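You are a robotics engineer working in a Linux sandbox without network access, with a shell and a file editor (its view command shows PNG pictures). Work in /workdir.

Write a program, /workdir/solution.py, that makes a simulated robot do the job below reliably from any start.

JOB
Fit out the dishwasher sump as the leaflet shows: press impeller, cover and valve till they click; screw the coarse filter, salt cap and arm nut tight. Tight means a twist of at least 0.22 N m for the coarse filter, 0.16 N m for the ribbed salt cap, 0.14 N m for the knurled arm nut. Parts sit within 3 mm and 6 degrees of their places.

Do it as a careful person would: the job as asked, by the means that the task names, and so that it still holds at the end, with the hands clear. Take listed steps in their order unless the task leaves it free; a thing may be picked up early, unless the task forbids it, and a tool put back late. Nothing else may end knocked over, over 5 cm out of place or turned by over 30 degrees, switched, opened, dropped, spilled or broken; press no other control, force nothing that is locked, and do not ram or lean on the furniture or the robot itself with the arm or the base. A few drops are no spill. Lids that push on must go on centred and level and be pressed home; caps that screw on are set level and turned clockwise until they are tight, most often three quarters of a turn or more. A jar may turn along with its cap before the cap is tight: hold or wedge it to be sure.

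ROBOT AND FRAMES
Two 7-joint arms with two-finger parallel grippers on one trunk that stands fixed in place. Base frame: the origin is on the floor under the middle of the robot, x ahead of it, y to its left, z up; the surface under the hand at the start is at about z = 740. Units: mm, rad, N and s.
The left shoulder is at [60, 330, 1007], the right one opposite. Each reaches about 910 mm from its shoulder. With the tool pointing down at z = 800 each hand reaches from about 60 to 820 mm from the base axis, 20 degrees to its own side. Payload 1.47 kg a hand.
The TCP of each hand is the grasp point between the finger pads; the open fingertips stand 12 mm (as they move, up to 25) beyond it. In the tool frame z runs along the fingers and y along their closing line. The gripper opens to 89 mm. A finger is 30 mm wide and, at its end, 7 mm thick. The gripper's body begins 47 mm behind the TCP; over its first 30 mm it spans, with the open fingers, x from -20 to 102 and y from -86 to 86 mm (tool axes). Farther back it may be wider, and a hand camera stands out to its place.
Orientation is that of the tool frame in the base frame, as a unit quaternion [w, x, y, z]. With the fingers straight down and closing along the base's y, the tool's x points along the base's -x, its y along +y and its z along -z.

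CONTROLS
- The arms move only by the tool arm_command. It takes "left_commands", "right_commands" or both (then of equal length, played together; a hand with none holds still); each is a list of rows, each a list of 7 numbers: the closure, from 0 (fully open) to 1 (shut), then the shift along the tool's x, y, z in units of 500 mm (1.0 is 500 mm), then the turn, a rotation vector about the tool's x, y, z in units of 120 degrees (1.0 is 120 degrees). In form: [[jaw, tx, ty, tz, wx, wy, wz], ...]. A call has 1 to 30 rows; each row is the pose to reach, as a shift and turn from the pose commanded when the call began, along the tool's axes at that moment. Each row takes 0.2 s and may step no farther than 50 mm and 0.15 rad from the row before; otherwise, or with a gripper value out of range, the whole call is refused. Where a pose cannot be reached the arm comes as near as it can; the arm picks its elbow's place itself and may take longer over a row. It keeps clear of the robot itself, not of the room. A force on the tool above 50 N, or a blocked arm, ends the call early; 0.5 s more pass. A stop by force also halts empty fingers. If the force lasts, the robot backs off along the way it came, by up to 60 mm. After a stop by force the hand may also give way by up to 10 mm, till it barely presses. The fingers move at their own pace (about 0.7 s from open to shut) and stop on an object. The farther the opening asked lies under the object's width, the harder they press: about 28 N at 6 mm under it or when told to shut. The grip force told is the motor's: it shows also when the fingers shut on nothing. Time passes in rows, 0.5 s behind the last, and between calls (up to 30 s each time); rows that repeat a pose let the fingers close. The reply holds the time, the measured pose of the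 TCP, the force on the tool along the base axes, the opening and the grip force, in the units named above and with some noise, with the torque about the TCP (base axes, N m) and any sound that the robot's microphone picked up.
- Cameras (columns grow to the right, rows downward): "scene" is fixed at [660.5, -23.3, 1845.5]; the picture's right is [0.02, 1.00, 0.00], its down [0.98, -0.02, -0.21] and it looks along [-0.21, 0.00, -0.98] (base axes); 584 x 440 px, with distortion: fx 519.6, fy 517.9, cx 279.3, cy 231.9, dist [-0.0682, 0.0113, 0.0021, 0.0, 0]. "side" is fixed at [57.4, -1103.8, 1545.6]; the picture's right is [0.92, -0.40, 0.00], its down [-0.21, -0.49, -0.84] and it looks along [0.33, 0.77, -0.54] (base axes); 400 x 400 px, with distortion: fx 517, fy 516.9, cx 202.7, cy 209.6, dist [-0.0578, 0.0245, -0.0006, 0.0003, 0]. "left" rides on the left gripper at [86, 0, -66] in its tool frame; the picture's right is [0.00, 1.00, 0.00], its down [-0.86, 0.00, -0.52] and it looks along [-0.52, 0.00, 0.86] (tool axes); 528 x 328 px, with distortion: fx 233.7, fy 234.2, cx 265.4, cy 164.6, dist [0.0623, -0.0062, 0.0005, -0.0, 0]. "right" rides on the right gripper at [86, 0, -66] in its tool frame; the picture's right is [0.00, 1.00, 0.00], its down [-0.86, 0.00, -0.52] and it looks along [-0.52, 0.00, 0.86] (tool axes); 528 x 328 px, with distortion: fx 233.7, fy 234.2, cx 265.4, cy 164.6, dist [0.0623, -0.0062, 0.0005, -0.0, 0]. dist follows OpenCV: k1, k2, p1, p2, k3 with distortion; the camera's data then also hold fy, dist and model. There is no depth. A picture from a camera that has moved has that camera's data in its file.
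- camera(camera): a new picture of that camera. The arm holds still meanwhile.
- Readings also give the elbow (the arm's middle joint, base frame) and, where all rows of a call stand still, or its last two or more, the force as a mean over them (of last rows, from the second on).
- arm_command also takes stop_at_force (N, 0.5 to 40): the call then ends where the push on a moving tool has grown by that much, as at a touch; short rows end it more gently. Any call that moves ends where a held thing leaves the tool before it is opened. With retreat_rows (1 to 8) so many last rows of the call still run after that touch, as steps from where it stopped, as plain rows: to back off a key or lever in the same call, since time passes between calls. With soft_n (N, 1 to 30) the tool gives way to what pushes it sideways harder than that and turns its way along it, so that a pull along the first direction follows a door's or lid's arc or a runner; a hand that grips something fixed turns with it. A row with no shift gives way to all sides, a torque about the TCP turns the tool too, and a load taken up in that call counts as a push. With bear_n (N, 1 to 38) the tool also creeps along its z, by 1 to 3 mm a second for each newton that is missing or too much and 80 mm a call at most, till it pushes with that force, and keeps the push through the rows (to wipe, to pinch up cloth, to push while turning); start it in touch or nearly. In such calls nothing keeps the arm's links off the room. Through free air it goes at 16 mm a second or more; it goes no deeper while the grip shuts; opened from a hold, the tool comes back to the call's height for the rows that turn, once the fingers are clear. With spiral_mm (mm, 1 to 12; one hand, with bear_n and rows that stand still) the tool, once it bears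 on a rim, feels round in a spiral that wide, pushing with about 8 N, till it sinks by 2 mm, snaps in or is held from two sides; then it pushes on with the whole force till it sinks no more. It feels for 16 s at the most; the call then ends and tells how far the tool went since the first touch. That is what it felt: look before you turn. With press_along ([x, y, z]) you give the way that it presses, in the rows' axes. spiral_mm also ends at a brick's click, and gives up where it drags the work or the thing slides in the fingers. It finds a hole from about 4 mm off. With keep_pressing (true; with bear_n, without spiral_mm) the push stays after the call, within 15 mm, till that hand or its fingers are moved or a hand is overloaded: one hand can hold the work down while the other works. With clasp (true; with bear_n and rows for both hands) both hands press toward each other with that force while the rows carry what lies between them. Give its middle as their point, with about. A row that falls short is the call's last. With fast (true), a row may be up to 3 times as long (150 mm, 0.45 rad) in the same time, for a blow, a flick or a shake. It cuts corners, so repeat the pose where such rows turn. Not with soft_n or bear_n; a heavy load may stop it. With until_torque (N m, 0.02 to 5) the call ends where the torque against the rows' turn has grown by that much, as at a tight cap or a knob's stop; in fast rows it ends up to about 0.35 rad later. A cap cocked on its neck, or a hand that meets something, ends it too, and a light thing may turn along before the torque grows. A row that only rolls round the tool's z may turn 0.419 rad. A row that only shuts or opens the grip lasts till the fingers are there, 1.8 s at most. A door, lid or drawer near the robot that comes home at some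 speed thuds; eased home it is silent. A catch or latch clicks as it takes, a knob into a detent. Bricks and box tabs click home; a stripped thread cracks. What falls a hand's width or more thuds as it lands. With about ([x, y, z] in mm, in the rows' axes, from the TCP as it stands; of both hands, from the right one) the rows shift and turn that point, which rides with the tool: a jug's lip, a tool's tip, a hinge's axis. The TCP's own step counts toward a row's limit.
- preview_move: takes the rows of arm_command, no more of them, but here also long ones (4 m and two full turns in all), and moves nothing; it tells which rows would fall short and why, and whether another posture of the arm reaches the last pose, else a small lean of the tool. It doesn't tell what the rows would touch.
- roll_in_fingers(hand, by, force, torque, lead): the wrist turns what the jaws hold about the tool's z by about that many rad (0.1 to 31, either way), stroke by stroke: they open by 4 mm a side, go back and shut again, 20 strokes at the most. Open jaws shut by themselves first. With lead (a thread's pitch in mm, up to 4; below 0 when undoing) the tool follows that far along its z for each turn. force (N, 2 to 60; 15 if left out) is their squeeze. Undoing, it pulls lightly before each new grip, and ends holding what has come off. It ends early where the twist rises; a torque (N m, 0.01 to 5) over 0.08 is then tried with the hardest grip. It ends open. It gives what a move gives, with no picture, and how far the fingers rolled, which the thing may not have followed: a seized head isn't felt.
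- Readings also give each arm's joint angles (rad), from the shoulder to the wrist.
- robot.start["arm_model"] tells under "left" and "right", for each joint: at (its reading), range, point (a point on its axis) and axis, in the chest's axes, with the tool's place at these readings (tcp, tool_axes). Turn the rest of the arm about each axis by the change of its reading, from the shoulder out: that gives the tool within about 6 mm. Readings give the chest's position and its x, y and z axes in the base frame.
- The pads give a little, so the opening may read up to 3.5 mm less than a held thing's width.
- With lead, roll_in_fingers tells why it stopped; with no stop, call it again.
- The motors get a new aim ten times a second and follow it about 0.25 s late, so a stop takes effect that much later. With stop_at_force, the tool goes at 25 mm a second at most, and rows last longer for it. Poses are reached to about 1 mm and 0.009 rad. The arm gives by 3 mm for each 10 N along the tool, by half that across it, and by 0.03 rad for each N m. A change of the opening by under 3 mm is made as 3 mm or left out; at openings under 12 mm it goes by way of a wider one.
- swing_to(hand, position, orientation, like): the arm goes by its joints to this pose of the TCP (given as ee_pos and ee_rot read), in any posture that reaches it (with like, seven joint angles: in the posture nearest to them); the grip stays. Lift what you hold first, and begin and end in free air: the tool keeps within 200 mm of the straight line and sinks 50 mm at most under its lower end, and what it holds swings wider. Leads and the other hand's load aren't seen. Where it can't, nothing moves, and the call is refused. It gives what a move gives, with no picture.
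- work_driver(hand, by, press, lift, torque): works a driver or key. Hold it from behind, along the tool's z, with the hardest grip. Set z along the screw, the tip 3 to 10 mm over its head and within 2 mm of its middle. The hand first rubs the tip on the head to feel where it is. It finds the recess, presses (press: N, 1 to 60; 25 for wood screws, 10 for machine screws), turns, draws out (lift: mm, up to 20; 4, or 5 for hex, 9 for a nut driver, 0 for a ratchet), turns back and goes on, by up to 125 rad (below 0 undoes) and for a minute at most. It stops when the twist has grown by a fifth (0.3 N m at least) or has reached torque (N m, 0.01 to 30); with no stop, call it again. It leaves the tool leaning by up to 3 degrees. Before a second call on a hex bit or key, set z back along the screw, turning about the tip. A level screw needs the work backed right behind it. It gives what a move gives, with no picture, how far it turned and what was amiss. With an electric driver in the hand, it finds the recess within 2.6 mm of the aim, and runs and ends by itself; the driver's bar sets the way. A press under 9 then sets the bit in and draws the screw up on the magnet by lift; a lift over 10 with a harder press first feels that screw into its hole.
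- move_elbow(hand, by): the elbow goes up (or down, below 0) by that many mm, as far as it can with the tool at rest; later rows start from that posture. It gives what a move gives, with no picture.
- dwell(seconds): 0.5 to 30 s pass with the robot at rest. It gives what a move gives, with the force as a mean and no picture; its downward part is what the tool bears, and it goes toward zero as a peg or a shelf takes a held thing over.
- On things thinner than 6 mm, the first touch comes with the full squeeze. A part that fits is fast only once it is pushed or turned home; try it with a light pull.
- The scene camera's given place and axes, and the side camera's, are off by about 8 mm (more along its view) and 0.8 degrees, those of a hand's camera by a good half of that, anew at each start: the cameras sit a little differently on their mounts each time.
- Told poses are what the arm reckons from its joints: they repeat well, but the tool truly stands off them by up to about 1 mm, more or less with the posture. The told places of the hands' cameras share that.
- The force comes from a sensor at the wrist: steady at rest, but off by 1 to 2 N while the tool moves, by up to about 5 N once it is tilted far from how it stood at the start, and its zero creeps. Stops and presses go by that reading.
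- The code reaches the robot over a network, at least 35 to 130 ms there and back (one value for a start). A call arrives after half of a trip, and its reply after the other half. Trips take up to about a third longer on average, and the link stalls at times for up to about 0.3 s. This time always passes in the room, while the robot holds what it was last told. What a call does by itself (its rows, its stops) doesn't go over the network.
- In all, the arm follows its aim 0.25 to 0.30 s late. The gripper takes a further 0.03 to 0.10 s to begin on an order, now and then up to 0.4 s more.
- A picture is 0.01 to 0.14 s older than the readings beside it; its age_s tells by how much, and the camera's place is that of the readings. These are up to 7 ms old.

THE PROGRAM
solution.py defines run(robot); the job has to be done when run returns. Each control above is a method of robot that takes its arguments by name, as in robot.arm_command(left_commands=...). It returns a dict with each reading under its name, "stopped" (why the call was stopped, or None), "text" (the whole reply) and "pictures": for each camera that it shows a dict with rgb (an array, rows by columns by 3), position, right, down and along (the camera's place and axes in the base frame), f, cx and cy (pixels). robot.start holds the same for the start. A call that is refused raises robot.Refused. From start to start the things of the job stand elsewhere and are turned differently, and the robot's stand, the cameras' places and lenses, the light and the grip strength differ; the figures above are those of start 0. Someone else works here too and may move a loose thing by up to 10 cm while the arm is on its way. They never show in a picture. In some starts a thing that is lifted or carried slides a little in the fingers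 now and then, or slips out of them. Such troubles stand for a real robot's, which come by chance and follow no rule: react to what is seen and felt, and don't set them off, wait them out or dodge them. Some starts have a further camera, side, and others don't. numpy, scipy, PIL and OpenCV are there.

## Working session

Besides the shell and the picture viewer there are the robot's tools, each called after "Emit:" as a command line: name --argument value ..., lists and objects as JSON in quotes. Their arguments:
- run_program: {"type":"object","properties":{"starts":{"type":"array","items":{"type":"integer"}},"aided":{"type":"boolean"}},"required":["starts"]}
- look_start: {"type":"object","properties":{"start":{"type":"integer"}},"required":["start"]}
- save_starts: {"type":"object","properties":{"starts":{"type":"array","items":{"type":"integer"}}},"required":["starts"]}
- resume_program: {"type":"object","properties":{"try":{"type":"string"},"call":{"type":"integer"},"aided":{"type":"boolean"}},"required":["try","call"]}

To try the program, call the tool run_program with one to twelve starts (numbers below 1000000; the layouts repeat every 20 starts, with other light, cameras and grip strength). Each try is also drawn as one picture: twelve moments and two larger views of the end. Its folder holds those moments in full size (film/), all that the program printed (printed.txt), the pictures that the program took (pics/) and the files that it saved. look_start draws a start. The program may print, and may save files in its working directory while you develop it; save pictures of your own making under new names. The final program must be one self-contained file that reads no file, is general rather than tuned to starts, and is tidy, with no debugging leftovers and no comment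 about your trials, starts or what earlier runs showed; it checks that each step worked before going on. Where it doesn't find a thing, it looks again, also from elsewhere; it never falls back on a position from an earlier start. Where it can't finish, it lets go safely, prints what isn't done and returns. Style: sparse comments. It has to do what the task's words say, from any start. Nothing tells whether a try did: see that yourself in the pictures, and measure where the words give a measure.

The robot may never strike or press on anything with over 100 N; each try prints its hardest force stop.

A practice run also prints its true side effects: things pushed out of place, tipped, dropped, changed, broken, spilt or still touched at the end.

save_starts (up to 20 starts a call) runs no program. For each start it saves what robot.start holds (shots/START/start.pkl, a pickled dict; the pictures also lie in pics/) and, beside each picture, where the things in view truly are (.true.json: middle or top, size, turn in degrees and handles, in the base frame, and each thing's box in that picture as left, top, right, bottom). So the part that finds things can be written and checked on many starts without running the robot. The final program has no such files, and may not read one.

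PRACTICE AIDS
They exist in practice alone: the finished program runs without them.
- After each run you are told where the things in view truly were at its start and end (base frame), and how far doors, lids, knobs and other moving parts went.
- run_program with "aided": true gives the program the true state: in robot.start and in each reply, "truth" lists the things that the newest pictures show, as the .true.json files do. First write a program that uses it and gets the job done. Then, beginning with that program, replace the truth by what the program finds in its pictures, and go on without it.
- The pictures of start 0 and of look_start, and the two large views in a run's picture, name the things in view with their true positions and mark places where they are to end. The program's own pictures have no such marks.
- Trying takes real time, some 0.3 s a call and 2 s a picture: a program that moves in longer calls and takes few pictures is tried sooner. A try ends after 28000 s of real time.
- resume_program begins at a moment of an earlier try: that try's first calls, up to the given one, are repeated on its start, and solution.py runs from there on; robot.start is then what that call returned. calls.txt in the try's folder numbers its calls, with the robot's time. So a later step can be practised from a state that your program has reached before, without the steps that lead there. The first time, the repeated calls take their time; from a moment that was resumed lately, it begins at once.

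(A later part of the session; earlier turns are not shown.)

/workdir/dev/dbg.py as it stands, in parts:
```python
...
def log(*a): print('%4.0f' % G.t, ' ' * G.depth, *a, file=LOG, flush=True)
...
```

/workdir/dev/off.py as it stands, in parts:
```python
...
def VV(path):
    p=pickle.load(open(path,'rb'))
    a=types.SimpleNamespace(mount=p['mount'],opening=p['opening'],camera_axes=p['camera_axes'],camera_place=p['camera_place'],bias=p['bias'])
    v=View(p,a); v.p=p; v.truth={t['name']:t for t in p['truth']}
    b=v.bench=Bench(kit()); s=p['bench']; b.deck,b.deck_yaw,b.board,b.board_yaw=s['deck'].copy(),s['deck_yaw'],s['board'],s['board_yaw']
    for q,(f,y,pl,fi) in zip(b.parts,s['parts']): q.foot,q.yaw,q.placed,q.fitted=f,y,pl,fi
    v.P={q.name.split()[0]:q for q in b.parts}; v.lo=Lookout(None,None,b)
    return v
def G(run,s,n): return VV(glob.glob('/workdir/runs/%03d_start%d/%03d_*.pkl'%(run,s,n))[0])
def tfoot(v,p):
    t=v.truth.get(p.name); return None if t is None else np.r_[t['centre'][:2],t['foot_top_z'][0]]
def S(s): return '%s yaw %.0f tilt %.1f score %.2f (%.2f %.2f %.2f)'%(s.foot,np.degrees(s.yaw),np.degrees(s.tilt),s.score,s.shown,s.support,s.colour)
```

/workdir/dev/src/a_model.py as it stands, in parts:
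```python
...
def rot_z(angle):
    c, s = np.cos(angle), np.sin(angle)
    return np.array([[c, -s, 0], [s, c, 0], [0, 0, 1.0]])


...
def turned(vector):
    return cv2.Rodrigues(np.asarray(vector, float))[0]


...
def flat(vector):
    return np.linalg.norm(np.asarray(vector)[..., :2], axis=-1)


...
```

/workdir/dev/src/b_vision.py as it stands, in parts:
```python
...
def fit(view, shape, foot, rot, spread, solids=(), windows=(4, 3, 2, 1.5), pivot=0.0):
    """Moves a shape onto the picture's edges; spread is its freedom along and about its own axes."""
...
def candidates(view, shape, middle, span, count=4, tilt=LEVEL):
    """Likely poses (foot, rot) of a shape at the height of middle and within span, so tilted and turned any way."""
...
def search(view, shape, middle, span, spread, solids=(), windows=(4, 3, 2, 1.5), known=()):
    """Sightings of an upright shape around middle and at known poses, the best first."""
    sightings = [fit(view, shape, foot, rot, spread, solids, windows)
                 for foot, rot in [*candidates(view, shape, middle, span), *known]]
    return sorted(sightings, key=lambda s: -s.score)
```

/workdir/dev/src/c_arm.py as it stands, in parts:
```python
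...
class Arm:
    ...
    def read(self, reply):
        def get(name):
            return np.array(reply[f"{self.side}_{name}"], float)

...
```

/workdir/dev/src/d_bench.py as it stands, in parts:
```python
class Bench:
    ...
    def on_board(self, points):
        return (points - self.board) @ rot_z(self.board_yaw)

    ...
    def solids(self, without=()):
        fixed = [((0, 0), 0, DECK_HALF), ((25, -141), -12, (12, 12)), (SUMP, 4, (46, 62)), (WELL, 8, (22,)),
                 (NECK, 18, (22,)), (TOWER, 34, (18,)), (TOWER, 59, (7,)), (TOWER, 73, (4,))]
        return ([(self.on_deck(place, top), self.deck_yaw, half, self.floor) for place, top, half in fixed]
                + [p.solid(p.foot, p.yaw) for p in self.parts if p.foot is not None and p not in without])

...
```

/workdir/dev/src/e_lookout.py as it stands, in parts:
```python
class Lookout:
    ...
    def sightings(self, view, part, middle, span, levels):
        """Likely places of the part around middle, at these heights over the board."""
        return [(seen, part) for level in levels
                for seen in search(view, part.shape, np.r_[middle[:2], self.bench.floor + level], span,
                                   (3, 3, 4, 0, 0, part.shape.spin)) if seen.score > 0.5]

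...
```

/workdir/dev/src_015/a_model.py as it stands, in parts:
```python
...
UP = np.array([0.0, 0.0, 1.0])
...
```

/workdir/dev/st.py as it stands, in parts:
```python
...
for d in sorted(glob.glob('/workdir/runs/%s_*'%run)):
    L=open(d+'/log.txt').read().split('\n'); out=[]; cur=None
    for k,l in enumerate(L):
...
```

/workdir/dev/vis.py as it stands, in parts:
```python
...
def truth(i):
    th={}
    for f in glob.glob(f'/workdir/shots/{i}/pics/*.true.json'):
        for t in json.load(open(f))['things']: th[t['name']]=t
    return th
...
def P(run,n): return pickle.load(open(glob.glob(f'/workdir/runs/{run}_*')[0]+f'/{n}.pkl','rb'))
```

```bash
cd /workdir/dev; cat src/e_lookout.py
```

```text
class Lookout:
    """Finds the board, the housing and the parts, and keeps the bench's record of them true."""

    def __init__(self, robot, arms, bench):
        self.robot, self.arms, self.bench = robot, arms, bench

    def park(self, arm):
        """To the end of the board, looking along it."""
        spot = arm.within_reach(self.bench.board + rot_z(self.bench.board_yaw) @ [0, arm.sign * 335, 195])
        if np.linalg.norm(arm.pos - spot) > 10:
            self.bench.travel(arm, spot, arm.sign * np.pi / 2)

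    def go(self, arm, pos, yaw):
        self.park(self.arms[arm is self.arms[0]])
        self.bench.travel(arm, pos, yaw)

    def look_from(self, arm, pos, yaw):
        pos = np.r_[pos[:2], max(pos[2], self.bench.clear_height(arm, pos, tool(yaw)) + 15)]
        self.go(arm, arm.within_reach(pos), yaw)
        return arm.look()

    def find_bench(self):
        bench = self.bench
        views = [View(picture) for picture in self.robot.start["pictures"].values()]
        for turn in (0.8, 0.8, 0):
            board, yaw, share = find_board(views)
            if share > 0.5:
                bench.board, bench.board_yaw = board, yaw
                bench.deck, bench.deck_yaw = board + DECK_HEIGHT * UP, yaw
                return
            for arm in self.arms if turn else ():
                arm.line(arm.pos, tool(arm.yaw - turn * np.sign(arm.yaw)))
                views += [arm.look(), View(self.robot.camera(camera="scene")["pictures"]["scene"])]
        raise Trouble("the kit board is not to be seen")

    def survey(self):
        bench, options = self.bench, []
        if bench.board is None:
            self.find_bench()
        for arm in self.arms[::-1]:
            arm.jaw = 0.0
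            self.calibrate(arm)
            self.park(arm)
            view, half = arm.look(), bench.board + rot_z(bench.board_yaw) @ [0, arm.sign * 260, 0]
            for part in bench.parts:
                options += self.sightings(view, part, half, (180, 190), {0, part.stand})
        for part in self.assign(options, bench.parts):
            part.lost_at = bench.board
            with suppress(Trouble):
                self.hunt(part, bench.board)
        bench.rests = [p.solid(p.foot, p.yaw) for p in bench.parts if p.stand and p.foot is not None]
        for arm in self.arms[::-1]:
            self.touch_board(arm)

    def calibrate(self, arm):
        """Finds the housing and, from its looks with the hand turned, how the camera sits."""
        bench, views, sightings = self.bench, [], []
        for height, turn in ((150, -1.6), (115, 1.6), (190, 0.8), (190, -2.2), (130, 0)):
            pos = arm.within_reach(bench.deck + height * UP)
            self.go(arm, pos, arm.bearing(pos) + arm.sign * turn)
            view = arm.look()
            best = max((search(view, HOUSING, bench.deck + dz * UP, (120, 120), (20, 20, 6, 0.015, 0.015, 0.1),
                               windows=(7, 5, 4, 3, 2))[0] for dz in (-8, 0, 8)), key=lambda s: s.score)
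            if best.score < 0.6:
                continue
            views.append(view)
            sightings.append(best)
            bench.move_deck(best.foot, best.yaw)
            if len(views) < 2:
                continue
            for _ in range(2):
                arm.mount[:], middle, yaw = calibrate(views, sightings, bench.deck[2])
                bench.move_deck(middle, yaw)
                sightings = [fit(v, HOUSING, bench.deck, rot_z(yaw), (2, 2, 1, 0.003, 0.003, 0.01), bench.solids(),
                                 (3, 2, 1.5)) for v in views]
            if min(s.support for s in sightings) > 0.65:
                return
            views, sightings = views[-1:], [best]
        raise Trouble("the housing is not to be seen")

    def touch_board(self, arm):
        """Learns how far the arm's told height is off."""
        bench = self.bench
        spot = bench.free_spot([arm], bench.board + rot_z(bench.board_yaw) @ [-30, arm.sign * 170, 0])
        arm.jaw = 1.0
        self.review(self.look_from(arm, spot + 110 * UP, bench.best_yaw(arm, spot)[1]))
        spot = bench.free_spot([arm], spot)
        self.go(arm, spot + (fingertip(0) + 14) * UP, bench.best_yaw(arm, spot)[1])
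        arm.lower(spot[2] + fingertip(0))
        bias = arm.pos[2] - fingertip(0) - bench.floor
        arm.rise(25)
        if abs(bias) > 10:
            raise Trouble("the board is not where it seemed to be")
        arm.bias += bias
        arm.pos = arm.pos - bias * UP

    def follow_housing(self, view, extra=()):
        """Brings the housing's pose up to date from this view; tells whether it shows there."""
        bench, shape = self.bench, self.bench.housing_shape()
        known = bench.deck.copy(), bench.deck_yaw

        def trial(foot, yaw, freedom, windows):
            bench.move_deck(foot, yaw)
            spread = (2 * freedom, 2 * freedom, 0.3, 0.002, 0.002, 0.015 * freedom)
            return fit(view, shape, foot, rot_z(yaw), spread, bench.solids() + list(extra), windows)

        seen = max((trial(known[0] + (x, y, 0), known[1], 1, (5, 3, 2, 1.5))
                    for x, y in ((0, 0), (2.5, 0), (-2.5, 0), (0, 2.5), (0, -2.5))), key=lambda s: s.support)
        if seen.support < 0.6:
            seen = max([seen] + [trial(foot, heading(rot), 3, (7, 5, 3, 2, 1.5)) for foot, rot
                                 in candidates(view, shape, known[0], (110, 110))], key=lambda s: s.support)
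        found = seen.support > 0.6 or seen.support > 0.5 and seen.shown > 0.3
        bench.move_deck(*((seen.foot, seen.yaw) if found else known))
        return found

    def sightings(self, view, part, middle, span, levels):
        """Likely places of the part around middle, at these heights over the board."""
        return [(seen, part) for level in levels
                for seen in search(view, part.shape, np.r_[middle[:2], self.bench.floor + level], span,
                                   (3, 3, 4, 0, 0, part.shape.spin)) if seen.score > 0.5]

    def assign(self, options, parts):
        """Gives each part the best of its sightings that no other thing takes up; returns those left over."""
        left = list(parts)
        for seen, part in sorted(options, key=lambda o: -o[0].score):
            if part in left and not self.bench.taken(part, seen.foot, left):
                part.foot, part.yaw = seen.foot, seen.yaw
                left.remove(part)
        return left

    def review(self, view):
        """Follows the loose parts that this view shows to have moved."""
        bench, moved = self.bench, []
        for part in bench.parts:
            if part.foot is not None and not part.placed:
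                seen = fit(view, part.shape, part.foot, rot_z(part.yaw), (3, 3, 3, 0, 0, part.shape.spin),
                           bench.solids([part]), (6, 4, 3, 2, 1.5))
                if seen.shown > 0.6 and seen.score < 0.45:
                    moved.append(part)
        self.assign([s for p in moved for s in self.sightings(view, p, p.foot, (115, 115), {0, p.stand})], moved)

    def in_place(self, view, part, level):
        """The best sighting of the part in its place on the housing, at about this level."""
        bench, shape = self.bench, part.shape
        foot, spread = bench.on_deck(part.place, level), (2, 2, 3, 0.05, 0.05, shape.spin)
        solids = bench.solids(bench.parts[:bench.parts.index(part) + 1] if part.place == SUMP else [part])
        return max((fit(view, shape, foot, rot_z(bench.deck_yaw + turn), spread, solids)
                    for turn in np.arange(0, shape.period + 0.01, 6 / shape.size)), key=lambda s: s.score)

    def sits(self, view, part):
        """Whether the view shows the laid part right in its place."""
        seat, grid = self.bench.on_deck(part.place, part.seat), np.arange(-42, 43.0)
        rgb, usable = view.plan(seat[0] + grid, seat[1] + grid, seat[2] + 2)
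        radii = np.hypot(grid, grid[:, None])
        if part.offset:
            radii = radii[usable & (view.likeness(rgb, part.shape.colour) > 0.3)]
            return len(radii) > 200 and np.mean(np.abs(radii - flat(part.shape.patch[0])) > 7) < 0.06
        if part.stand and not perforated(rgb, usable & (radii > 38)):
            return False
        seen = self.in_place(view, part, part.seat)
        return (seen.score > 0.45 and np.linalg.norm(seen.foot - seat) < 2.8 and seen.tilt * min(part.half) < 1.5
                and abs(wrap(seen.yaw - self.bench.deck_yaw, np.pi)) < 0.06)

    def hunt(self, part, near):
        """Looks for a part from several sides: around near, then over the whole board."""
        bench, part.placed = self.bench, False
        stations = [(near, turn) for turn in (1.2, -1.2, 0)]
        stations += [(bench.board + rot_z(bench.board_yaw) @ [0, y, 0], turn)
                     for y in (-280, 0, 280) for turn in (-1.5, 1.5)]
        for middle, turn in stations:
            arm = min(self.arms, key=lambda a: flat(middle - a.shoulder))
            pos, arm.jaw, part.foot = np.r_[middle[:2], bench.floor + 190], 0.0, None
            view = self.look_from(arm, pos, arm.bearing(pos) + arm.sign * turn)
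            self.review(view)
            if flat(middle - bench.deck) < 200 and self.follow_housing(view):
                seen = self.in_place(view, part, min(part.rest, part.seat + 7))
                sits = self.sits(view, part) if part.fit == "lay" else seen.score > 0.6
                if sits or seen.score > 0.6 and not part.offset and not part.stand:
                    part.foot, part.yaw, part.placed = seen.foot, seen.yaw, sits and not part.stand
                    return
            if not self.assign(self.sightings(view, part, middle, (200, 200), {0, part.stand, DECK_HEIGHT}), [part]):
                with suppress(Trouble):
                    return self.locate(arm, part)
        part.foot = None
        raise Trouble(f"the {part.name} is not to be seen")

    def locate(self, arm, part):
        """Takes a close look at the part, which leaves the open hand just above it."""
        bench = self.bench
        arm.open_for(part)
        for _ in range(3):
            aim = part.foot
            view = self.look_from(arm, aim + (part.height + 70) * UP, bench.best_yaw(arm, aim, part, part.key)[1])
            self.review(view)
            if flat(part.foot - aim) > 10:
                continue
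            solids, spin = bench.solids([part]), part.shape.spin
            seen = search(view, part.shape, aim, (20, 20), (3, 3, 4, 0, 0, spin), solids, known=[(aim, rot_z(part.yaw))])[0]
            if seen.score < 0.48:
                break
            rise = min(bench.levels(part) - seen.foot[2], key=abs)
            if abs(rise) < 8:
                foot = seen.foot + (view.origin - seen.foot) * rise / (view.origin - seen.foot)[2]
                level = fit(view, part.shape, foot, seen.rot, (3, 3, 0, 0, 0, spin), solids)
                seen = level if level.support > seen.support - 0.15 else seen
            part.foot, part.yaw = seen.foot, seen.yaw
            if flat(part.foot - aim) < 10:
                return
        raise Trouble(f"the {part.name} is not where it was")

    def line_up(self, arm):
        """Sees how the held part hangs and where the housing is; returns the part's turn in the fingers."""
        view, part = arm.look(), arm.load
        rot, foot = view.tool_rot @ PART_IN_TOOL, view.tool_pos + view.tool_rot @ arm.hold
        windows, spin = (6, 4, 3, 2, 1.5), part.shape.spin / 2
        loose = fit(view, part.shape, foot, rot, (1.5, 3, 4, 0.1, 0.03, spin), (), windows, part.grip)
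        tight, *slid = (fit(view, part.shape, foot + slide * UP, rot, (1, 2 if part.offset else 0, 3, 0, 0, spin), (),
                            windows) for slide in (0, -6, 5))
        tight = max([tight] + [s for s in slid if s.support > tight.support + 0.1], key=lambda s: s.support)
        if not self.follow_housing(view, [part.solid(tight.foot, tight.yaw)]):
            raise Trouble("the housing is not to be seen")
        if loose.support > max(tight.support + 0.15, 0.65) and loose.tilt > 0.15:
            raise Trouble(f"the {part.name} has tipped in the fingers")
        if tight.support < 0.3:
            return 0.0
        hold = view.tool_rot.T @ (tight.foot - view.tool_pos)
        arm.hold = hold if abs(hold[2] - arm.hold[2]) > 3.3 else np.r_[hold[:2], arm.hold[2]]
        return rotvec(rot.T @ tight.rot)[2]
```

```bash
cd /workdir/dev; cat src/f_job.py
```

```text
class Job:
    def __init__(self, robot):
        self.robot = robot
        self.arms = [Arm(robot, "left"), Arm(robot, "right")]
        self.bench = Bench(kit())
        self.lookout = Lookout(robot, self.arms, self.bench)

    def attempt(self, tries, step, *args):
        for _ in range(tries):
            try:
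                step(*args)
                return True
            except (Trouble, self.robot.Refused) as trouble:
                print(f"{trouble}.")
                self.let_go()
        return False

    def let_go(self):
        """Empties the hands safely."""
        for arm in self.arms:
            part = arm.load
            if part is None:
                continue
            arm.read(self.robot.dwell(seconds=0.5))
            if arm.opening > 2 and not part.placed:
                with suppress(Trouble, self.robot.Refused):
                    self.put_back(arm)
            arm.load, part.lost_at = None, arm.pos
            arm.jaws(part.width + 10)

    def install(self, part):
        if part.lost_at is not None:
            self.lookout.hunt(part, part.lost_at)
        try:
            arm = self.hand_for(part)
            if not part.placed:
                self.take(arm, part)
                self.insert(arm, part)
            {"press": self.press, "screw": self.screw, "lay": self.lay}[part.fit](arm, part)
        except (Trouble, self.robot.Refused):
            part.lost_at = part.foot
            raise
        part.fitted, part.lost_at = True, None

    def hand_for(self, part):
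        """The arm that is to fit the part; if need be the other one first passes it along the board."""
        bench = self.bench
        ends = [part.foot + (part.height + 45) * UP, bench.on_deck(part.place, part.entry + part.depth + 22)]
        able = [arm for arm in self.arms if all(bench.reaches(arm, end) for end in ends)]
        if able:
            return min(able, key=lambda arm: max(flat(end - arm.shoulder) for end in ends))
        giver, taker = (min(self.arms, key=lambda arm: flat(end - arm.shoulder)) for end in ends)
        if giver is not taker:
            self.take(giver, part)
            self.set_down(giver, bench.free_spot(self.arms, part.foot, part), bench.board_yaw)
        return taker

    def take(self, arm, part):
        self.lookout.locate(arm, part)
        self.grip(arm, part, self.bench.best_yaw(arm, part.foot, part, part.key)[1])

    def grip(self, arm, part, yaw):
        rot = tool(yaw)
        pos = part.foot - rot @ [0, part.offset, part.depth]
        above = pos + (part.height - part.grip + 6) * UP
        arm.open_for(part)
        if abs(yaw - arm.yaw) > 0.15 or flat(pos - arm.pos) > 30:
            self.lookout.go(arm, np.r_[pos[:2], max(arm.pos[2], above[2] + 10)], yaw)
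        arm.reach_down(above, rot, 0.8)
        arm.reach_down(pos, rot, 0.5)
        arm.jaws(0)
        if not arm.holds(part):
            arm.jaws(part.width + 14)
            raise Trouble(f"the fingers missed the {part.name}")
        arm.load, arm.hold = part, arm.rot.T @ (part.foot - arm.pos)
        arm.hold[1] = part.offset
        if -3 < part.foot[2] - self.bench.floor < part.stand + 3:
            part.home = part.foot, part.yaw

    def put_back(self, arm):
        bench, part = self.bench, arm.load
        if part.home and bench.reaches(arm, part.home[0] + 130 * UP):
            self.set_down(arm, *part.home)
        else:
            self.set_down(arm, bench.free_spot([arm], arm.pos, part), bench.board_yaw)

    def set_down(self, arm, spot, key):
        part = arm.load
        yaw = self.bench.best_yaw(arm, spot, part, key if part.shape.period else None)[1]
        pos = spot - tool(yaw) @ arm.hold
        self.lookout.go(arm, pos + 14 * UP, yaw)
        arm.lower(pos[2], 4)
        arm.release()
        part.foot, part.yaw = spot, yaw - np.pi / 2

    def insert(self, arm, part):
        """Brings the held part to rest in its place."""
        bench, arm.heard = self.bench, ""
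        seat = bench.on_deck(part.place, part.rest)
        keyed = part.shape.period and part.fit == "lay"
        if part.fit == "screw" and not part.pitch:
            yaw = arm.bearing(seat) + WRIST_SWING
        else:
            yaw = bench.best_yaw(arm, seat, part, bench.deck_yaw if keyed else None)[1]

        def over_place(level):
            return bench.on_deck(part.place, level) - tool(yaw) @ arm.hold

        for _ in range(3):
            self.lookout.go(arm, over_place(part.entry + 22), yaw)
            skew = self.lookout.line_up(arm)
            if keyed:
                yaw += wrap(bench.deck_yaw + np.pi / 2 - skew - yaw, np.pi)
            if not arm.holds(part):
                raise Trouble(f"the {part.name} has slipped out")
            if flat(over_place(0) - arm.pos) > 8:
                continue
            goal = over_place(part.rest)[2]
            if part.offset:
                self.hook(arm, part, yaw)
            elif part.stand:
                self.ease_in(arm, part, over_place(part.entry + 3), tool(yaw), goal)
            else:
                arm.settle(over_place(part.entry + 3), tool(yaw))
                arm.lower(goal, 5)
                if arm.pos[2] > goal + 2.5 and not keyed:
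                    arm.bear(8, 3, spiral_mm=4)
            if part.offset or arm.pos[2] < goal + 3.2:
                part.foot, part.yaw, part.placed = bench.on_deck(part.place, part.seat), yaw - np.pi / 2, True
                return
            arm.rise(12)
        raise Trouble(f"the {part.name} does not go in")

    def hook(self, arm, part, yaw):
        """Hangs the ring's free side behind the neck and draws it snug, so that all of it drops clear."""
        rot, away = tool(yaw) @ turned([0.12, 0, 0]), tool(yaw)[:, 1]
        pos = self.bench.on_deck(part.place, part.entry) + 2.5 * away - rot @ arm.hold
        arm.settle(pos + 7 * UP, rot, 1.5)
        unloaded = arm.force
        arm.settle(pos - 0.5 * UP, rot)
        for way, force, steps in ((-away, 2, 9), (-UP, 3, 5), (-away, 3, 3), (-UP, 3, 2)):
            arm.nudge(way, force, steps, unloaded)
        arm.load = None
        arm.jaws(part.width + 8)

    def ease_in(self, arm, part, pos, rot, goal):
        """Feels the flat filter over the micro filter and into the rim; the torque tells where it catches."""
        for _ in range(6):
            arm.settle(pos, rot)
            pos, force, torque = arm.pos, arm.force, arm.torque
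            arm.lower(goal, 4)
            proud, force, torque = arm.pos[2] - goal, arm.force - force, arm.torque - torque
            if proud < 1.5:
                return
            lever = np.cross(UP, 1000 * torque - np.cross(rot @ arm.hold, force)) / max(force[2], 2)
            way = lever if proud > 6 else -lever
            pos = np.r_[pos[:2] + way[:2] / max(flat(way), 10), arm.pos[2] + 2.5]
            arm.line(pos + 2 * UP, rot)

    def feel(self, arm, part):
        """Sets the shut fingertips on the placed part; returns how far it stands over its seat."""
        if arm.load:
            arm.release()
        top = self.bench.on_deck(part.place, part.seat + part.height)
        pos, yaw = top + fingertip(0) * UP, self.bench.best_yaw(arm, top)[1]
        if flat(pos - arm.pos) < 10:
            arm.rise(max(pos[2] + 12 - arm.pos[2], 0))
        else:
            self.lookout.go(arm, pos + 40 * UP, yaw)
        arm.jaws(0)
        arm.settle(pos + 9 * UP, tool(yaw), 1)
        arm.lower(pos[2])
        return arm.pos[2] - pos[2]

    def press(self, arm, part):
        if abs(self.feel(arm, part) - 1) < 3:
            for force in (15, 22, 30, 38):
                if "snap" not in arm.heard:
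                    arm.bear(force, 5)
            if "snap" not in arm.heard:
                arm.line(arm.pos - 2.5 * UP)
        arm.rise(20)
        if "snap" not in arm.heard:
            raise Trouble(f"the {part.name} did not click")

    def screw(self, arm, part):
        if arm.load and abs(arm.hold[2] - part.depth) > 2.5:
            arm.release()
        if arm.load is None:
            self.take(arm, part)
        torque, snug = 1.5 * part.torque, False
        for _ in range(5 if part.pitch else 0):
            arm.read(self.robot.roll_in_fingers(hand=arm.side, by=31, force=25, torque=torque, lead=part.pitch))
            arm.load, snug = None, bool(arm.reply["stopped"])
            arm.open_for(part)
            if snug:
                break
        for _ in range(7):
            if arm.yaw - arm.bearing(arm.pos) < 0.7 - WRIST_SWING:
                self.wind_back(arm, part)
            arm.jaws(0)
            arm.load, before = part, arm.yaw
            room = before - arm.bearing(arm.pos) + WRIST_SWING
            stopped = arm.twist(0.5, torque, 0.04) if snug else arm.twist(room, torque, 0.09)
            tight, snug = snug and stopped and before - arm.yaw < 0.2, stopped
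            arm.release()
            if tight:
                break
        else:
            raise Trouble(f"the {part.name} does not get tight")
        part.yaw = arm.yaw - np.pi / 2
        proud = self.feel(arm, part)
        arm.rise(20)
        if abs(proud) > 2.5:
            raise Trouble(f"the {part.name} is tight but not down")

    def wind_back(self, arm, part):
        """Takes the open hand half a turn back over the part."""
        pos, yaw = arm.pos, arm.yaw + np.pi
        arm.rise(part.height - part.grip + 8)
        arm.line(arm.pos, tool(yaw - np.pi / 2))
        arm.line(arm.pos, tool(yaw))
        arm.reach_down(pos, tool(yaw))

    def lay(self, arm, part):
        if arm.load:
            arm.release()
        yaw = arm.yaw
        for turn in (0, -1.2 * np.sign(yaw - arm.bearing(part.foot))):
            view = self.lookout.look_from(arm, part.foot + (part.height + 70) * UP, yaw + turn)
            self.lookout.follow_housing(view)
            if self.lookout.sits(view, part):
                return
        raise Trouble(f"the {part.name} does not sit right")

    def square_up(self, part):
        """Turns the spray arm back along the housing if fitting the nut has swung it."""
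        bench, lookout = self.bench, self.lookout
        arm = self.hand_for(part)
        for _ in range(3):
            yaw = bench.best_yaw(arm, part.foot, part, bench.deck_yaw)[1]
            arm.open_for(part)
            view = lookout.look_from(arm, part.foot + 130 * UP, yaw)
            lookout.follow_housing(view)
            seen = lookout.in_place(view, part, part.seat)
            if seen.score < 0.4:
                break
            part.yaw, skew = seen.yaw, wrap(seen.yaw - bench.deck_yaw, np.pi)
            if abs(skew) < 0.045:
                return
            self.grip(arm, part, bench.best_yaw(arm, part.foot, part, part.yaw)[1])
            arm.line(arm.pos, tool(arm.yaw - skew))
            arm.release()
        raise Trouble(f"the {part.name} does not lie along the housing")

    def do(self):
        """Returns what is left undone."""
        parts = self.bench.parts
        if self.attempt(3, self.lookout.survey):
            for part in parts:
                if not self.attempt(6, self.install, part):
                    break
            else:
                spray = next(part for part in parts if part.name == "short spray arm")
                spray.fitted = self.attempt(2, self.square_up, spray)
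        if self.bench.board is not None:
            for arm in self.arms:
                self.attempt(2, self.lookout.park, arm)
        return [part.name for part in parts if not part.fitted]


def run(robot):
    undone = Job(robot).do()
    print(f"Not fitted: {', '.join(undone)}." if undone else "The sump is fitted out.")
```

```bash
cd /workdir/dev; cat dbg.py off.py ed.py build.sh; echo ------; cat /tmp/x4.py; echo -----; cat /tmp/t10.py
```

```text
import pickle, functools, traceback, copy
np.set_printoptions(precision=1, suppress=True, linewidth=220)
LOG = open('log.txt', 'w')
class G: job = None; n = 0; t = 0; depth = 0; step = 'start'; truth = {}; last = None
def log(*a): print('%4.0f' % G.t, ' ' * G.depth, *a, file=LOG, flush=True)
SKIP = ('ee_', 'wrist_force', 'torque:', 'grip_width', 'finger_force', 'joint angles', 'elbow:', 'chest', 'joints allow', 'hardest', 'stops so far', 'time:', 'mean force')
def extra(reply): return [l[:200] for l in reply['text'].split('\n') if l and not any(k in l[:30] for k in SKIP)]
def rel(p):
    d = G.job.bench.deck
    return p - d if d is not None else p
def state(a): return '%s %s yaw %.2f F %s Tz %.2f w %.1f/%.0f' % (a.side[0], rel(a.pos), a.yaw, a.force, a.torque[2], a.opening, a.squeeze)
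_read = Arm.read
def read(self, reply):
    out = _read(self, reply); G.t = reply.get('time', G.t)
    if G.job and reply is not G.last and extra(reply): log('!', state(self), extra(reply))
    G.last = reply
    return out
Arm.read = read
def look(self):
    out = self.robot.camera(camera=self.side)
    pic = dict(out['pictures'][self.side]); v = View(pic, self); G.n += 1
    G.truth = {t['name']: t for t in out.get('truth', [])}
    b = G.job.bench
    pic.update(truth=out.get('truth', []), opening=self.opening, side=self.side, mount=self.mount.copy(), bias=self.bias, hold=self.hold, load=self.load and self.load.name,
               camera_place=self.camera_place, camera_axes=self.camera_axes,
               bench=dict(board=b.board, board_yaw=b.board_yaw, deck=copy.copy(b.deck), deck_yaw=b.deck_yaw, parts=[(p.foot, p.yaw, p.placed, p.fitted) for p in b.parts]))
    name = '%03d_%s' % (G.n, G.step.replace(' ', '_'))
    pickle.dump(pic, open(name + '.pkl', 'wb'))
    t = G.truth.get(G.step)
    log('look', name, *(['TRUE', rel(np.r_[t['centre'][:2], t['foot_top_z'][0]]), t['yaw'] + 90, 'tilt', t['tilt']] if t else []))
    return v
Arm.look = look
def show(x):
    if isinstance(x, Part): return x.name + ('@%s %.0f' % (rel(x.foot), np.degrees(x.yaw)) if x.foot is not None else '')
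    if isinstance(x, Arm): return state(x)
    if isinstance(x, Sighting): return 'seen %s score %.2f (%.2f %.2f %.2f) tilt %.1f yaw %.1f' % (rel(x.foot), x.score, x.shown, x.support, x.colour, np.degrees(x.tilt), np.degrees(x.yaw))
    if isinstance(x, View): return ''
    if isinstance(x, float): return '%.2f' % x
    if isinstance(x, list): return '[' + ', '.join(show(k) for k in x[:6]) + ']' if not (x and isinstance(x[0], tuple)) else ''
    return str(x)
def trace(cls, name, enter=False, after=None):
    f = getattr(cls, name)
    @functools.wraps(f)
    def g(self, *a, **k):
        if name == 'install': G.step = a[0].name
        if enter: log('>', name, *[show(x) for x in a])
        G.depth += 1
        try: out = f(self, *a, **k)
        except Exception as e:
            G.depth -= 1; log('X', name, repr(e)[:300]); raise
        G.depth -= 1
        log('<', name, *([state(self)] if cls is Arm else []), *[show(x) for x in a], k or '', '->', show(out) if out is not None else '', after(self, *a) if after else '')
        return out
    setattr(cls, name, g)
def deck(lo, *a):
    t = G.truth.get('sump housing'); b = lo.bench
    return 'deck %s %.1f' % (b.deck, np.degrees(b.deck_yaw)) + (' true %s %s' % (np.array(t['centre'][:2]) + [0, 11], t['yaw'] + 90) if t else '')
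for n in ('install', 'let_go', 'set_down'): trace(Job, n, True)
for n in ('grip', 'insert', 'feel', 'press', 'screw', 'lay', 'wind_back', 'hook', 'square_up'): trace(Job, n)
trace(Lookout, 'hunt', True)
for n in ('locate', 'in_place', 'assign', 'line_up', 'sits'): trace(Lookout, n, after=(lambda lo, a: 'hold %s' % a.hold) if n == 'line_up' else None)
trace(Lookout, 'follow_housing', after=deck)
trace(Lookout, 'calibrate', after=lambda lo, a: 'mount %s %s ' % (a.mount[:3], np.degrees(a.mount[3:])) + deck(lo))
trace(Lookout, 'touch_board', after=lambda lo, a: 'bias %.1f' % a.bias)
for n in ('lower', 'twist', 'release', 'nudge'): trace(Arm, n)
_assign = Lookout.assign.__wrapped__
def assign(self, options, parts):
    out = _assign(self, options, parts)
    if parts: log('assign', [show(p) for p in parts if p not in out], 'left', [p.name for p in out])
    return out
Lookout.assign = assign
_fit = fit
def fit(view, shape, *a, **k):
    s = _fit(view, shape, *a, **k)
    if traceback.extract_stack(limit=2)[0].name in ('line_up', 'locate'): log('  fit', show(s))
    return s
ONLY = None
def run(robot):
    G.job = job = Job(robot)
    if ONLY:
        inst = job.install
        job.install = lambda p: inst(p) if any(k in p.name for k in ONLY) else None
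    try: undone = job.do()
    except Exception:
        log(traceback.format_exc()); raise
    log('UNDONE', undone); print('undone', len(undone), undone[:1])
G.drop = None
_command = Arm.command
def command(self, rows, **options):
    if G.drop is not None and self.load:
        rows = [list(r) for r in rows]
        for r in rows:
            G.drop -= 1
            if G.drop < 0: self.jaw = r[0] = 1 - (self.load.width + 6) / 89
        if G.drop < 0: G.drop = None; log('DROP')
    return _command(self, rows, **options)
Arm.command = command
import sys,glob,pickle,time,types,os
sys.path.insert(0,'/workdir/dev')
import vis
for f in sorted(glob.glob('/workdir/dev/src/*.py')): exec(compile(open(f).read(),f,'exec'))
np.set_printoptions(precision=2,suppress=True,linewidth=200)
def arms(i):
    r=types.SimpleNamespace(start=vis.start(i)); return {s:Arm(r,s) for s in('left','right')}
def V(path,arm):
    p=pickle.load(open(path+'.pkl','rb')); arm.opening=p['opening']; v=View(p,arm); v.truth={t['name']:t for t in p.get('truth',[])}; return v
def draw(v,items,sc=2):
    im=cv2.resize(np.clip(v.rgb*(0.6+0.4*v.usable[...,None]),0,255).astype(np.uint8)[...,::-1],None,fx=sc,fy=sc,interpolation=cv2.INTER_CUBIC)
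    for s in items:
        if s.matches is None: continue
        for u in v.project(s.foot+s.matches[0]@s.rot.T): cv2.circle(im,tuple(int(round(x)) for x in (u+.5)*sc-.5),1,(0,0,255),-1)
    return im
def VV(path):
    p=pickle.load(open(path,'rb'))
    a=types.SimpleNamespace(mount=p['mount'],opening=p['opening'],camera_axes=p['camera_axes'],camera_place=p['camera_place'],bias=p['bias'])
    v=View(p,a); v.p=p; v.truth={t['name']:t for t in p['truth']}
    b=v.bench=Bench(kit()); s=p['bench']; b.deck,b.deck_yaw,b.board,b.board_yaw=s['deck'].copy(),s['deck_yaw'],s['board'],s['board_yaw']
    for q,(f,y,pl,fi) in zip(b.parts,s['parts']): q.foot,q.yaw,q.placed,q.fitted=f,y,pl,fi
    v.P={q.name.split()[0]:q for q in b.parts}; v.lo=Lookout(None,None,b)
    return v
def G(run,s,n): return VV(glob.glob('/workdir/runs/%03d_start%d/%03d_*.pkl'%(run,s,n))[0])
def tfoot(v,p):
    t=v.truth.get(p.name); return None if t is None else np.r_[t['centre'][:2],t['foot_top_z'][0]]
def S(s): return '%s yaw %.0f tilt %.1f score %.2f (%.2f %.2f %.2f)'%(s.foot,np.degrees(s.yaw),np.degrees(s.tilt),s.score,s.shown,s.support,s.colour)
def sub(f, a, b):
    s=open(f).read(); assert s.count(a)==1,(f,a,s.count(a)); open(f,'w').write(s.replace(a,b))
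def between(f, a, b, new):
    s=open(f).read(); i=s.index(a); j=s.index(b,i) if b else len(s); open(f,'w').write(s[:i]+new+s[j:])
A,B,C,D,E,F=['/workdir/dev/src/'+n+'.py' for n in ('a_model','b_vision','c_arm','d_bench','e_lookout','f_job')]
#!/bin/bash
cd /workdir/dev
python3 - "$@" <<'PY'
import sys,glob
parts=[open(f).read().strip('\n') for f in sorted(glob.glob('src/*.py'))+sys.argv[1:]]
open('/workdir/solution.py','w').write('\n\n\n'.join(parts)+'\n')
PY
python3 -c "import ast;ast.parse(open('/workdir/solution.py').read())"
------
import os
_lower = Arm.lower
def lower(self, height, force=6):
    p0, f0, t0 = self.pos, self.force, self.torque
    _lower(self, height, force)
    f, t = self.force - f0, self.torque - t0
    if self.load and self.load.stand:
        lever = np.cross(UP, 1000 * t - np.cross(self.rot @ self.hold, f)) / max(f[2], 2)
        s = G.job.bench.on_deck(SUMP) - self.rot @ self.hold
        log('EASE from', np.round(p0 - s, 1), 'to', np.round(self.pos - s, 1), 'yaw %.1f' % np.degrees(wrap(self.yaw - np.pi / 2 - G.job.bench.deck_yaw, np.pi)), 'F', f, 'lever', np.round(lever[:2]), 'Tz %.2f' % t[2])
Arm.lower = lower
def run(robot):
    rng = np.random.default_rng(int.from_bytes(os.urandom(4), 'little'))
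    G.job = job = Job(robot); b, lo = job.bench, job.lookout
    P = {p.name.split()[-1] if p.name.startswith('pump') else p.name.split()[0]: p for p in b.parts}
    job.attempt(3, lo.survey)
    job.attempt(3, job.install, P['micro'])
    p = P['flat']; G.step = p.name
    try:
        a = job.hand_for(p); job.take(a, p)
        yaw = b.best_yaw(a, b.on_deck(SUMP), p, b.deck_yaw)[1]
        for k in range(5):
            lo.go(a, b.on_deck(SUMP, 34) - tool(yaw) @ a.hold, yaw)
            skew = lo.line_up(a); yaw += wrap(b.deck_yaw + np.pi / 2 - skew - yaw, np.pi)
            an = rng.uniform(0, 7); e = np.array([np.cos(an), np.sin(an), 0]) * rng.uniform(0.8, 2.3); ey = rng.normal(0, 0.008)
            log('TRIAL', e, 'yaw', np.degrees(ey))
            pos = b.on_deck(SUMP, 15) - tool(yaw) @ a.hold
            job.ease_in(a, p, pos + e, tool(yaw + ey), pos[2] - 15)
            log('RESULT %.1f' % (a.pos[2] - pos[2] + 15))
            a.rise(20)
        job.insert(a, p); job.lay(a, p); p.fitted = True
    except Trouble as t:
        log('TROUBLE', t); job.let_go()
    names = list(rng.permutation(['seal', 'short', rng.choice(['thrust', 'bearing'])])) + list(rng.choice(['ribbed', 'knurled', 'cover', 'coarse', 'check', 'impeller'], 2, replace=False))
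    for n in names:
        p = P[n]; G.step = p.name
        try:
            a = job.hand_for(p); job.take(a, p)
            yaw = b.best_yaw(a, b.on_deck(p.place, p.rest), p, b.deck_yaw if n == 'short' else None)[1]
            G.drop = int(rng.integers(3, 24)); log('PLAN', G.drop)
            try:
                lo.go(a, b.on_deck(p.place, p.entry + 22) - tool(yaw) @ a.hold, yaw)
                if G.drop is not None: G.drop = 0; a.line(a.pos)
            except Trouble as t: log('TROUBLE', t)
            G.drop = None; a.load = None; a.jaw = 0.0; p.foot = None
            v = lo.look_from(a, np.r_[a.pos[:2], b.floor + 200], a.yaw)
            t = G.truth.get(p.name)
            if t is None:
                t = {k['name']: k for k in robot.camera(camera='scene')['truth']}.get(p.name)
            log('LANDED', p.name, t and (rel(np.array(t['centre'])), t['foot_top_z'], t['tilt'], t['yaw']))
            if t is None or t['centre'][2] < 700: continue
            c = np.array(t['centre']) + np.r_[rng.normal(0, 15, 2), 0]
            arm = min(job.arms, key=lambda a: flat(c - a.shoulder)); arm.jaw = 0.0
            pos = np.r_[c[:2], b.floor + 190]
            for turn in (1.2, -1.2): lo.look_from(arm, pos, arm.bearing(pos) + arm.sign * turn)
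            p.foot = np.r_[t['centre'][:2], t['foot_top_z'][1] - p.height]; p.yaw = np.radians(t['yaw'] + 90)
        except Trouble as t:
            log('TROUBLE', t); job.let_go()
-----
exec(open('/workdir/dev/off.py').read())
def tumbled(v,part,middle):
    b=v.bench; shape=part.shape; out=[]; solids=b.solids([part])
    body=np.vstack([part.footprint,part.footprint+part.height*UP])
    for axis,angle in product(LEVEL[:1+bool(shape.period)],(0.15,0.33,0.6,1.0,1.5)):
        tilt=turned(axis*angle); z=(body@tilt.T)[:,2]
        if np.ptp(z)>110: continue
        for level in b.floor+np.array([0,50]):
            for foot,rot in candidates(v,shape,np.r_[middle[:2],level-z.min()],(120,120),2,tilt):
                out.append(fit(v,shape,foot,rot,(3,3,4,0.15,0.15,shape.spin),solids,(5,4,3,2,1.5)))
    return sorted(out,key=lambda s:-s.score)
items=[(16,81,29,'short'),(16,82,21,'short'),(16,84,21,'short'),(16,85,25,'short'),(16,88,21,'short'),(15,63,33,'short'),(16,80,29,'seal'),(16,84,25,'seal'),(16,85,21,'seal'),(16,86,22,'bearing'),(16,83,34,'check'),(16,80,33,'ribbed'),(16,88,30,'ribbed'),(16,80,37,'coarse'),(16,86,26,'check')]
if __name__=='__main__':
  for r,s,n0,k in items:
    for n in range(n0+(r==16),n0+3):
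        v=G(r,s,n); p=v.P[k]; t=v.truth.get(p.name)
        if t is None: continue
        c=np.array(t['centre']); t0=time.time(); o=tumbled(v,p,c+[20,-15,0])
        cen=lambda q:q.foot+q.rot[:,2]*p.height/2
        far=[q.score for q in o if flat(cen(q)-c)>20]
        print(s,n,k,'true tilt',t['tilt'],'| err',np.round(cen(o[0])-c,1),'tilt %.0f score %.2f (%.2f %.2f %.2f) false %.2f %.0fs'%(np.degrees(o[0].tilt),o[0].score,o[0].shown,o[0].support,o[0].colour,max(far+[0]),time.time()-t0),flush=True)
```

```bash
cd /workdir/dev; cat > /tmp/t11.py <<'EOF'
exec(open('/workdir/dev/off.py').read())
# upright check: locate views of run 015
import re
bad=0;n=0;errs=[]
for d in sorted(glob.glob('/workdir/runs/015_start*'))[:4]:
    L=open(d+'/log.txt').read().split('\n')
    for i,l in enumerate(L):
        m=re.search(r'look (\d+_\S+)',l)
        if m and any('< locate' in k for k in L[i+1:i+4]):
            v=VV(d+'/'+m.group(1)+'.pkl'); name=m.group(1)[4:].replace('_',' ')
            p=[q for q in v.bench.parts if q.name==name]
            if not p: continue
            p=p[0]; t=tfoot(v,p)
            if t is None or p.placed: continue
            t0=time.time()
            s=search(v,p.shape,p.foot,(20,20),(3,3,4,0,0,p.shape.spin),v.bench.solids([p]))[0]
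            n+=1; e=s.foot-t
            if flat(e)>2.5 or s.score<0.55: print(d[-8:],m.group(1),S(s),e)
            errs.append(s.score)
print(n,np.percentile(errs,[0,10,50]))
# survey
for d in sorted(glob.glob('/workdir/runs/015_start*'))[4:8]:
    opts=[];T={}
    for f in sorted(glob.glob(d+'/00[1-9]_start.pkl')):
        v=VV(f); side=1 if v.p['side']=='left' else -1
        if abs(v.bench.on_board(v.tool_pos)[1])>280 and v.tool_pos[2]>v.bench.board[2]+170:
            t0=time.time(); half=v.bench.board+rot_z(v.bench.board_yaw)@[0,side*260,0]
            for p in v.bench.parts:
                o=sorted(v.lo.sightings(v,p,half,(180,190),{0,p.stand}),key=lambda o:-o[0].score); t=tfoot(v,p)
                if t is not None and (t[1]-v.bench.board[1])*side>0: print(p.name[:6],'%.2f/%.0f'%(o[0][0].score,flat(o[0][0].foot-t)) if o else 'NONE',end=' | ')
            print('%.0fs'%(time.time()-t0))
EOF
python3 /tmp/t11.py
```

```text
_start60 026_flat_filter [508.61  -0.35 814.78] yaw 0 tilt 0.0 score 0.54 (1.00 0.54 0.82) [ 0.61  1.65 -1.22]
_start61 037_knurled_arm_nut [ 662.98 -257.52  760.46] yaw 0 tilt 0.0 score 0.62 (1.00 0.66 0.56) [-0.02 -2.52 -1.54]
_start63 032_short_spray_arm [ 640.8  -441.36  766.09] yaw 89 tilt 0.0 score 0.42 (0.86 0.42 0.96) [ 2.8  -1.36  4.09]
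68 [0.42 0.65 0.81]
seal r 0.90/3 | ribbed 0.93/2 | bearin 0.89/3 | short  0.83/2 | thrust 0.88/3 | knurle 0.97/1 | 2s
check  0.88/1 | pump i 0.90/1 | micro  0.96/2 | pump c 0.95/1 | flat f 0.87/1 | coarse 0.88/2 | 1s
seal r 0.81/1 | ribbed 0.93/1 | bearin 0.92/1 | short  0.90/2 | thrust 0.85/1 | knurle 0.97/2 | 2s
check  0.76/1 | pump i 0.81/1 | micro  0.79/2 | pump c 0.88/1 | flat f 0.82/1 | coarse 0.81/1 | 2s
seal r 0.78/3 | ribbed 0.89/0 | bearin 0.76/1 | short  0.81/0 | thrust 0.85/1 | knurle 0.82/3 | 2s
check  0.79/0 | pump i 0.83/1 | micro  0.91/2 | pump c 0.98/1 | flat f 0.89/2 | coarse 0.91/2 | 2s
seal r 0.78/3 | ribbed 0.93/1 | bearin 0.79/0 | short  0.63/0 | thrust 0.78/0 | knurle 0.85/1 | 2s
check  0.80/2 | pump i 0.83/1 | micro  0.89/2 | pump c 0.93/1 | flat f 0.87/2 | coarse 0.85/3 | 1s
```

```bash
cd /workdir/dev; cat > /tmp/t12.py <<'EOF'
exec(open('/workdir/dev/off.py').read())
def tumbled(v,part,middle):
    b=v.bench; shape=part.shape; out=[]; solids=b.solids([part])
    body=np.vstack([part.footprint,part.footprint+part.height*UP])
    for axis,angle,level in product(LEVEL[:1+bool(shape.period)],(0.12,0.28,0.48),(0,50,75,110)):
        tilt=turned(axis*angle); z=(body@tilt.T)[:,2]
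        for foot,rot in candidates(v,shape,np.r_[middle[:2],b.floor+level-z.min()],(120,120),2,tilt):
            out.append(fit(v,shape,foot,rot,(4,4,12,0.15,0.15,shape.spin),solids,(6,5,4,3,2,1.5)))
    return sorted([s for s in out if s.tilt<0.65],key=lambda s:-s.score)
items=[(16,81,29,'short'),(16,82,21,'short'),(16,83,21,'short'),(16,84,21,'short'),(16,85,25,'short'),(16,86,14,'short'),(16,88,21,'short'),(16,89,25,'short'),(16,80,29,'seal'),(16,81,25,'seal'),(16,84,25,'seal'),(16,85,21,'seal'),(16,86,18,'seal'),(16,87,18,'seal'),(16,86,22,'bearing'),(16,83,34,'check'),(16,80,33,'ribbed'),(16,88,30,'ribbed')]
if __name__=='__main__':
  for r,s,n0,k in items:
    for n in range(n0+1,n0+3):
        v=G(r,s,n); p=v.P[k]; t=v.truth.get(p.name)
        if t is None: continue
        c=np.array(t['centre']); t0=time.time(); o=tumbled(v,p,c+[20,-15,0])
        up=sorted([q[0] for q in v.lo.sightings(v,p,c,(200,200),{0,p.stand,50})],key=lambda s:-s.score)
        cen=lambda q:q.foot+q.rot[:,2]*p.height/2
        far=[q.score for q in o if np.linalg.norm(cen(q)-c)>20]
        print(s,n,k,'true tilt',t['tilt'],'z%.0f'%(c[2]-762),'| err',np.round(cen(o[0])-c,1),'tilt %.0f score %.2f (%.2f %.2f %.2f) false %.2f %.0fs'%(np.degrees(o[0].tilt),o[0].score,o[0].shown,o[0].support,o[0].colour,max(far+[0]),time.time()-t0),'| up %.2f %s'%(up[0].score,np.round(cen(up[0])-c)) if up else '',flush=True)
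EOF
python3 /tmp/t12.py | sed 's/  */ /g; s/\[ /[/g; s/ \]/]/g'
```

```text
81 30 short true tilt 18 z44 | err [-0.9 0.1 -2.6] tilt 15 score 0.86 (0.88 0.86 0.86) false 0.57 3s | up 0.58 [1. -7. 12.]
81 31 short true tilt 18 z44 | err [-0.3 -2.2 -3.6] tilt 16 score 0.99 (0.86 0.99 0.79) false 0.71 3s 
82 22 short true tilt 4 z13 | err [1.7 -0.5 4.3] tilt 12 score 0.78 (1.00 0.78 0.93) false 0.67 3s | up 0.90 [-1. 3. -5.]
82 23 short true tilt 4 z13 | err [-0.2 0.8 -0.3] tilt 6 score 0.98 (1.00 0.98 0.87) false 0.81 3s | up 0.91 [-0. -2. -5.]
83 22 short true tilt 4 z13 | err [0.5 0.6 -0.3] tilt 3 score 0.97 (1.00 0.97 0.70) false 0.70 3s | up 0.88 [0. 1. -2.]
83 23 short true tilt 4 z13 | err [0.4 0.6 -0.1] tilt 6 score 0.97 (0.98 0.97 0.70) false 0.85 3s | up 0.88 [-0. -2. -5.]
84 22 short true tilt 9 z11 | err [-0.5 -0.9 -0.2] tilt 8 score 0.97 (1.00 0.97 0.88) false 0.64 3s | up 0.78 [-2. 0. -4.]
84 23 short true tilt 9 z11 | err [-0.2 -0.5 1.3] tilt 8 score 0.97 (0.86 0.97 0.89) false 0.62 3s | up 0.92 [-1. 0. 2.]
85 26 short true tilt 18 z40 | err [-0.1 -0.3 -0.] tilt 17 score 0.96 (1.00 0.96 0.80) false 0.52 3s | up 0.51 [3. -8. 16.]
85 27 short true tilt 18 z40 | err [-0.8 -0.8 -0.8] tilt 19 score 0.95 (0.89 0.97 0.65) false 0.89 3s | up 0.62 [-5. -17. -34.]
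86 15 short true tilt 7 z9 | err [-0.6 -1.9 3.] tilt 6 score 0.82 (1.00 0.82 0.98) false 0.63 3s | up 0.54 [-1. -2. 0.]
86 16 short true tilt 7 z9 | err [-1.3 -0.9 -0.] tilt 7 score 1.00 (0.94 1.00 0.88) false 0.64 3s | up 0.93 [-2. -2. -4.]
88 22 short true tilt 16 z41 | err [-1. 1.2 -3.9] tilt 13 score 0.80 (0.89 0.80 0.83) false 0.45 3s 
88 23 short true tilt 16 z41 | err [-0.6 -2. -5.5] tilt 15 score 0.99 (0.91 0.99 0.76) false 0.79 3s 
89 26 short true tilt 5 z10 | err [-0.4 -2.8 6.8] tilt 3 score 0.97 (0.83 0.97 0.93) false 0.72 3s | up 0.95 [-1. -2. 4.]
89 27 short true tilt 5 z10 | err [-1. -1.2 -0.7] tilt 3 score 0.98 (1.00 0.98 0.89) false 0.68 3s | up 0.96 [-1. -1. 1.]
80 30 seal true tilt 27 z64 | err [-1.2 -0.4 -0.6] tilt 27 score 0.94 (0.70 0.94 0.83) false 0.54 3s 
80 31 seal true tilt 27 z64 | err [-0.8 -1.4 -1.1] tilt 28 score 0.91 (0.65 0.91 0.95) false 0.37 3s 
81 26 seal true tilt 27 z65 | err [0.6 -0.3 -0.7] tilt 29 score 0.77 (0.61 0.77 0.85) false 0.40 3s 
81 27 seal true tilt 27 z65 | err [2.8 -1.8 -5.4] tilt 20 score 0.88 (0.60 0.88 0.83) false 0.46 3s | up 0.53 [3. -6. -10.]
84 26 seal true tilt 29 z66 | err [0.2 -0.8 -1.1] tilt 25 score 0.62 (0.63 0.62 0.74) false 0.53 3s 
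84 27 seal true tilt 29 z66 | err [-1. -1.6 -3.5] tilt 27 score 0.83 (0.75 0.83 0.71) false 0.38 3s | up 0.51 [-11. -30. -58.]
85 22 seal true tilt 18 z64 | err [0.9 1.1 -1.9] tilt 31 score 0.96 (0.69 0.96 0.95) false 0.58 3s | up 0.65 [-3. 10. -10.]
85 23 seal true tilt 18 z64 | err [0. -0.6 -1.8] tilt 19 score 0.91 (0.60 0.91 0.87) false 0.46 3s | up 0.54 [2. -2. -16.]
86 19 seal true tilt 26 z64 | err [-1.1 -0.6 -0.8] tilt 27 score 0.79 (0.66 0.79 0.83) false 0.49 3s 
86 20 seal true tilt 26 z64 | err [-0.5 -2.3 -2.6] tilt 25 score 0.81 (0.70 0.81 0.87) false 0.35 3s 
87 19 seal true tilt 27 z64 | err [-0.8 -0.4 -0.2] tilt 27 score 0.85 (0.68 0.85 0.75) false 0.56 3s 
87 20 seal true tilt 27 z64 | err [-0.1 -1.2 0.8] tilt 28 score 0.90 (0.74 0.90 0.86) false 0.43 3s | up 0.51 [10. -34. -60.]
86 23 bearing true tilt 25 z109 | err [-0.4 -1.1 1.7] tilt 27 score 0.84 (0.77 0.84 0.82) false 0.62 2s 
86 24 bearing true tilt 25 z109 | err [0.5 -1.9 -2.1] tilt 25 score 0.94 (0.71 0.94 0.78) false 0.55 2s 
83 35 check true tilt 53 z58 | err [6.2 -14. 26.3] tilt 17 score 0.65 (1.00 0.65 0.80) false 0.65 2s | up 0.52 [-6. 3. -44.]
83 36 check true tilt 53 z58 | err [1.6 20.4 8.] tilt 20 score 0.58 (0.95 0.63 0.53) false 0.58 2s 
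80 34 ribbed true tilt 13 z82 | err [7.1 -8.6 13.4] tilt 25 score 0.66 (1.00 0.66 0.95) false 0.52 3s 
80 35 ribbed true tilt 13 z82 | err [-0.1 -0.3 1.1] tilt 15 score 0.89 (1.00 0.89 0.97) false 0.47 3s | up 0.52 [-3. -8. -18.]
88 31 ribbed true tilt 5 z12 | err [1.4 -0.4 2.3] tilt 13 score 0.90 (1.00 0.90 0.87) false 0.43 3s | up 0.65 [0. 2. -2.]
88 32 ribbed true tilt 5 z12 | err [0.8 -4.2 -1.1] tilt 36 score 0.94 (1.00 0.94 0.93) false 0.45 3s | up 0.84 [1. -1. -3.]
```

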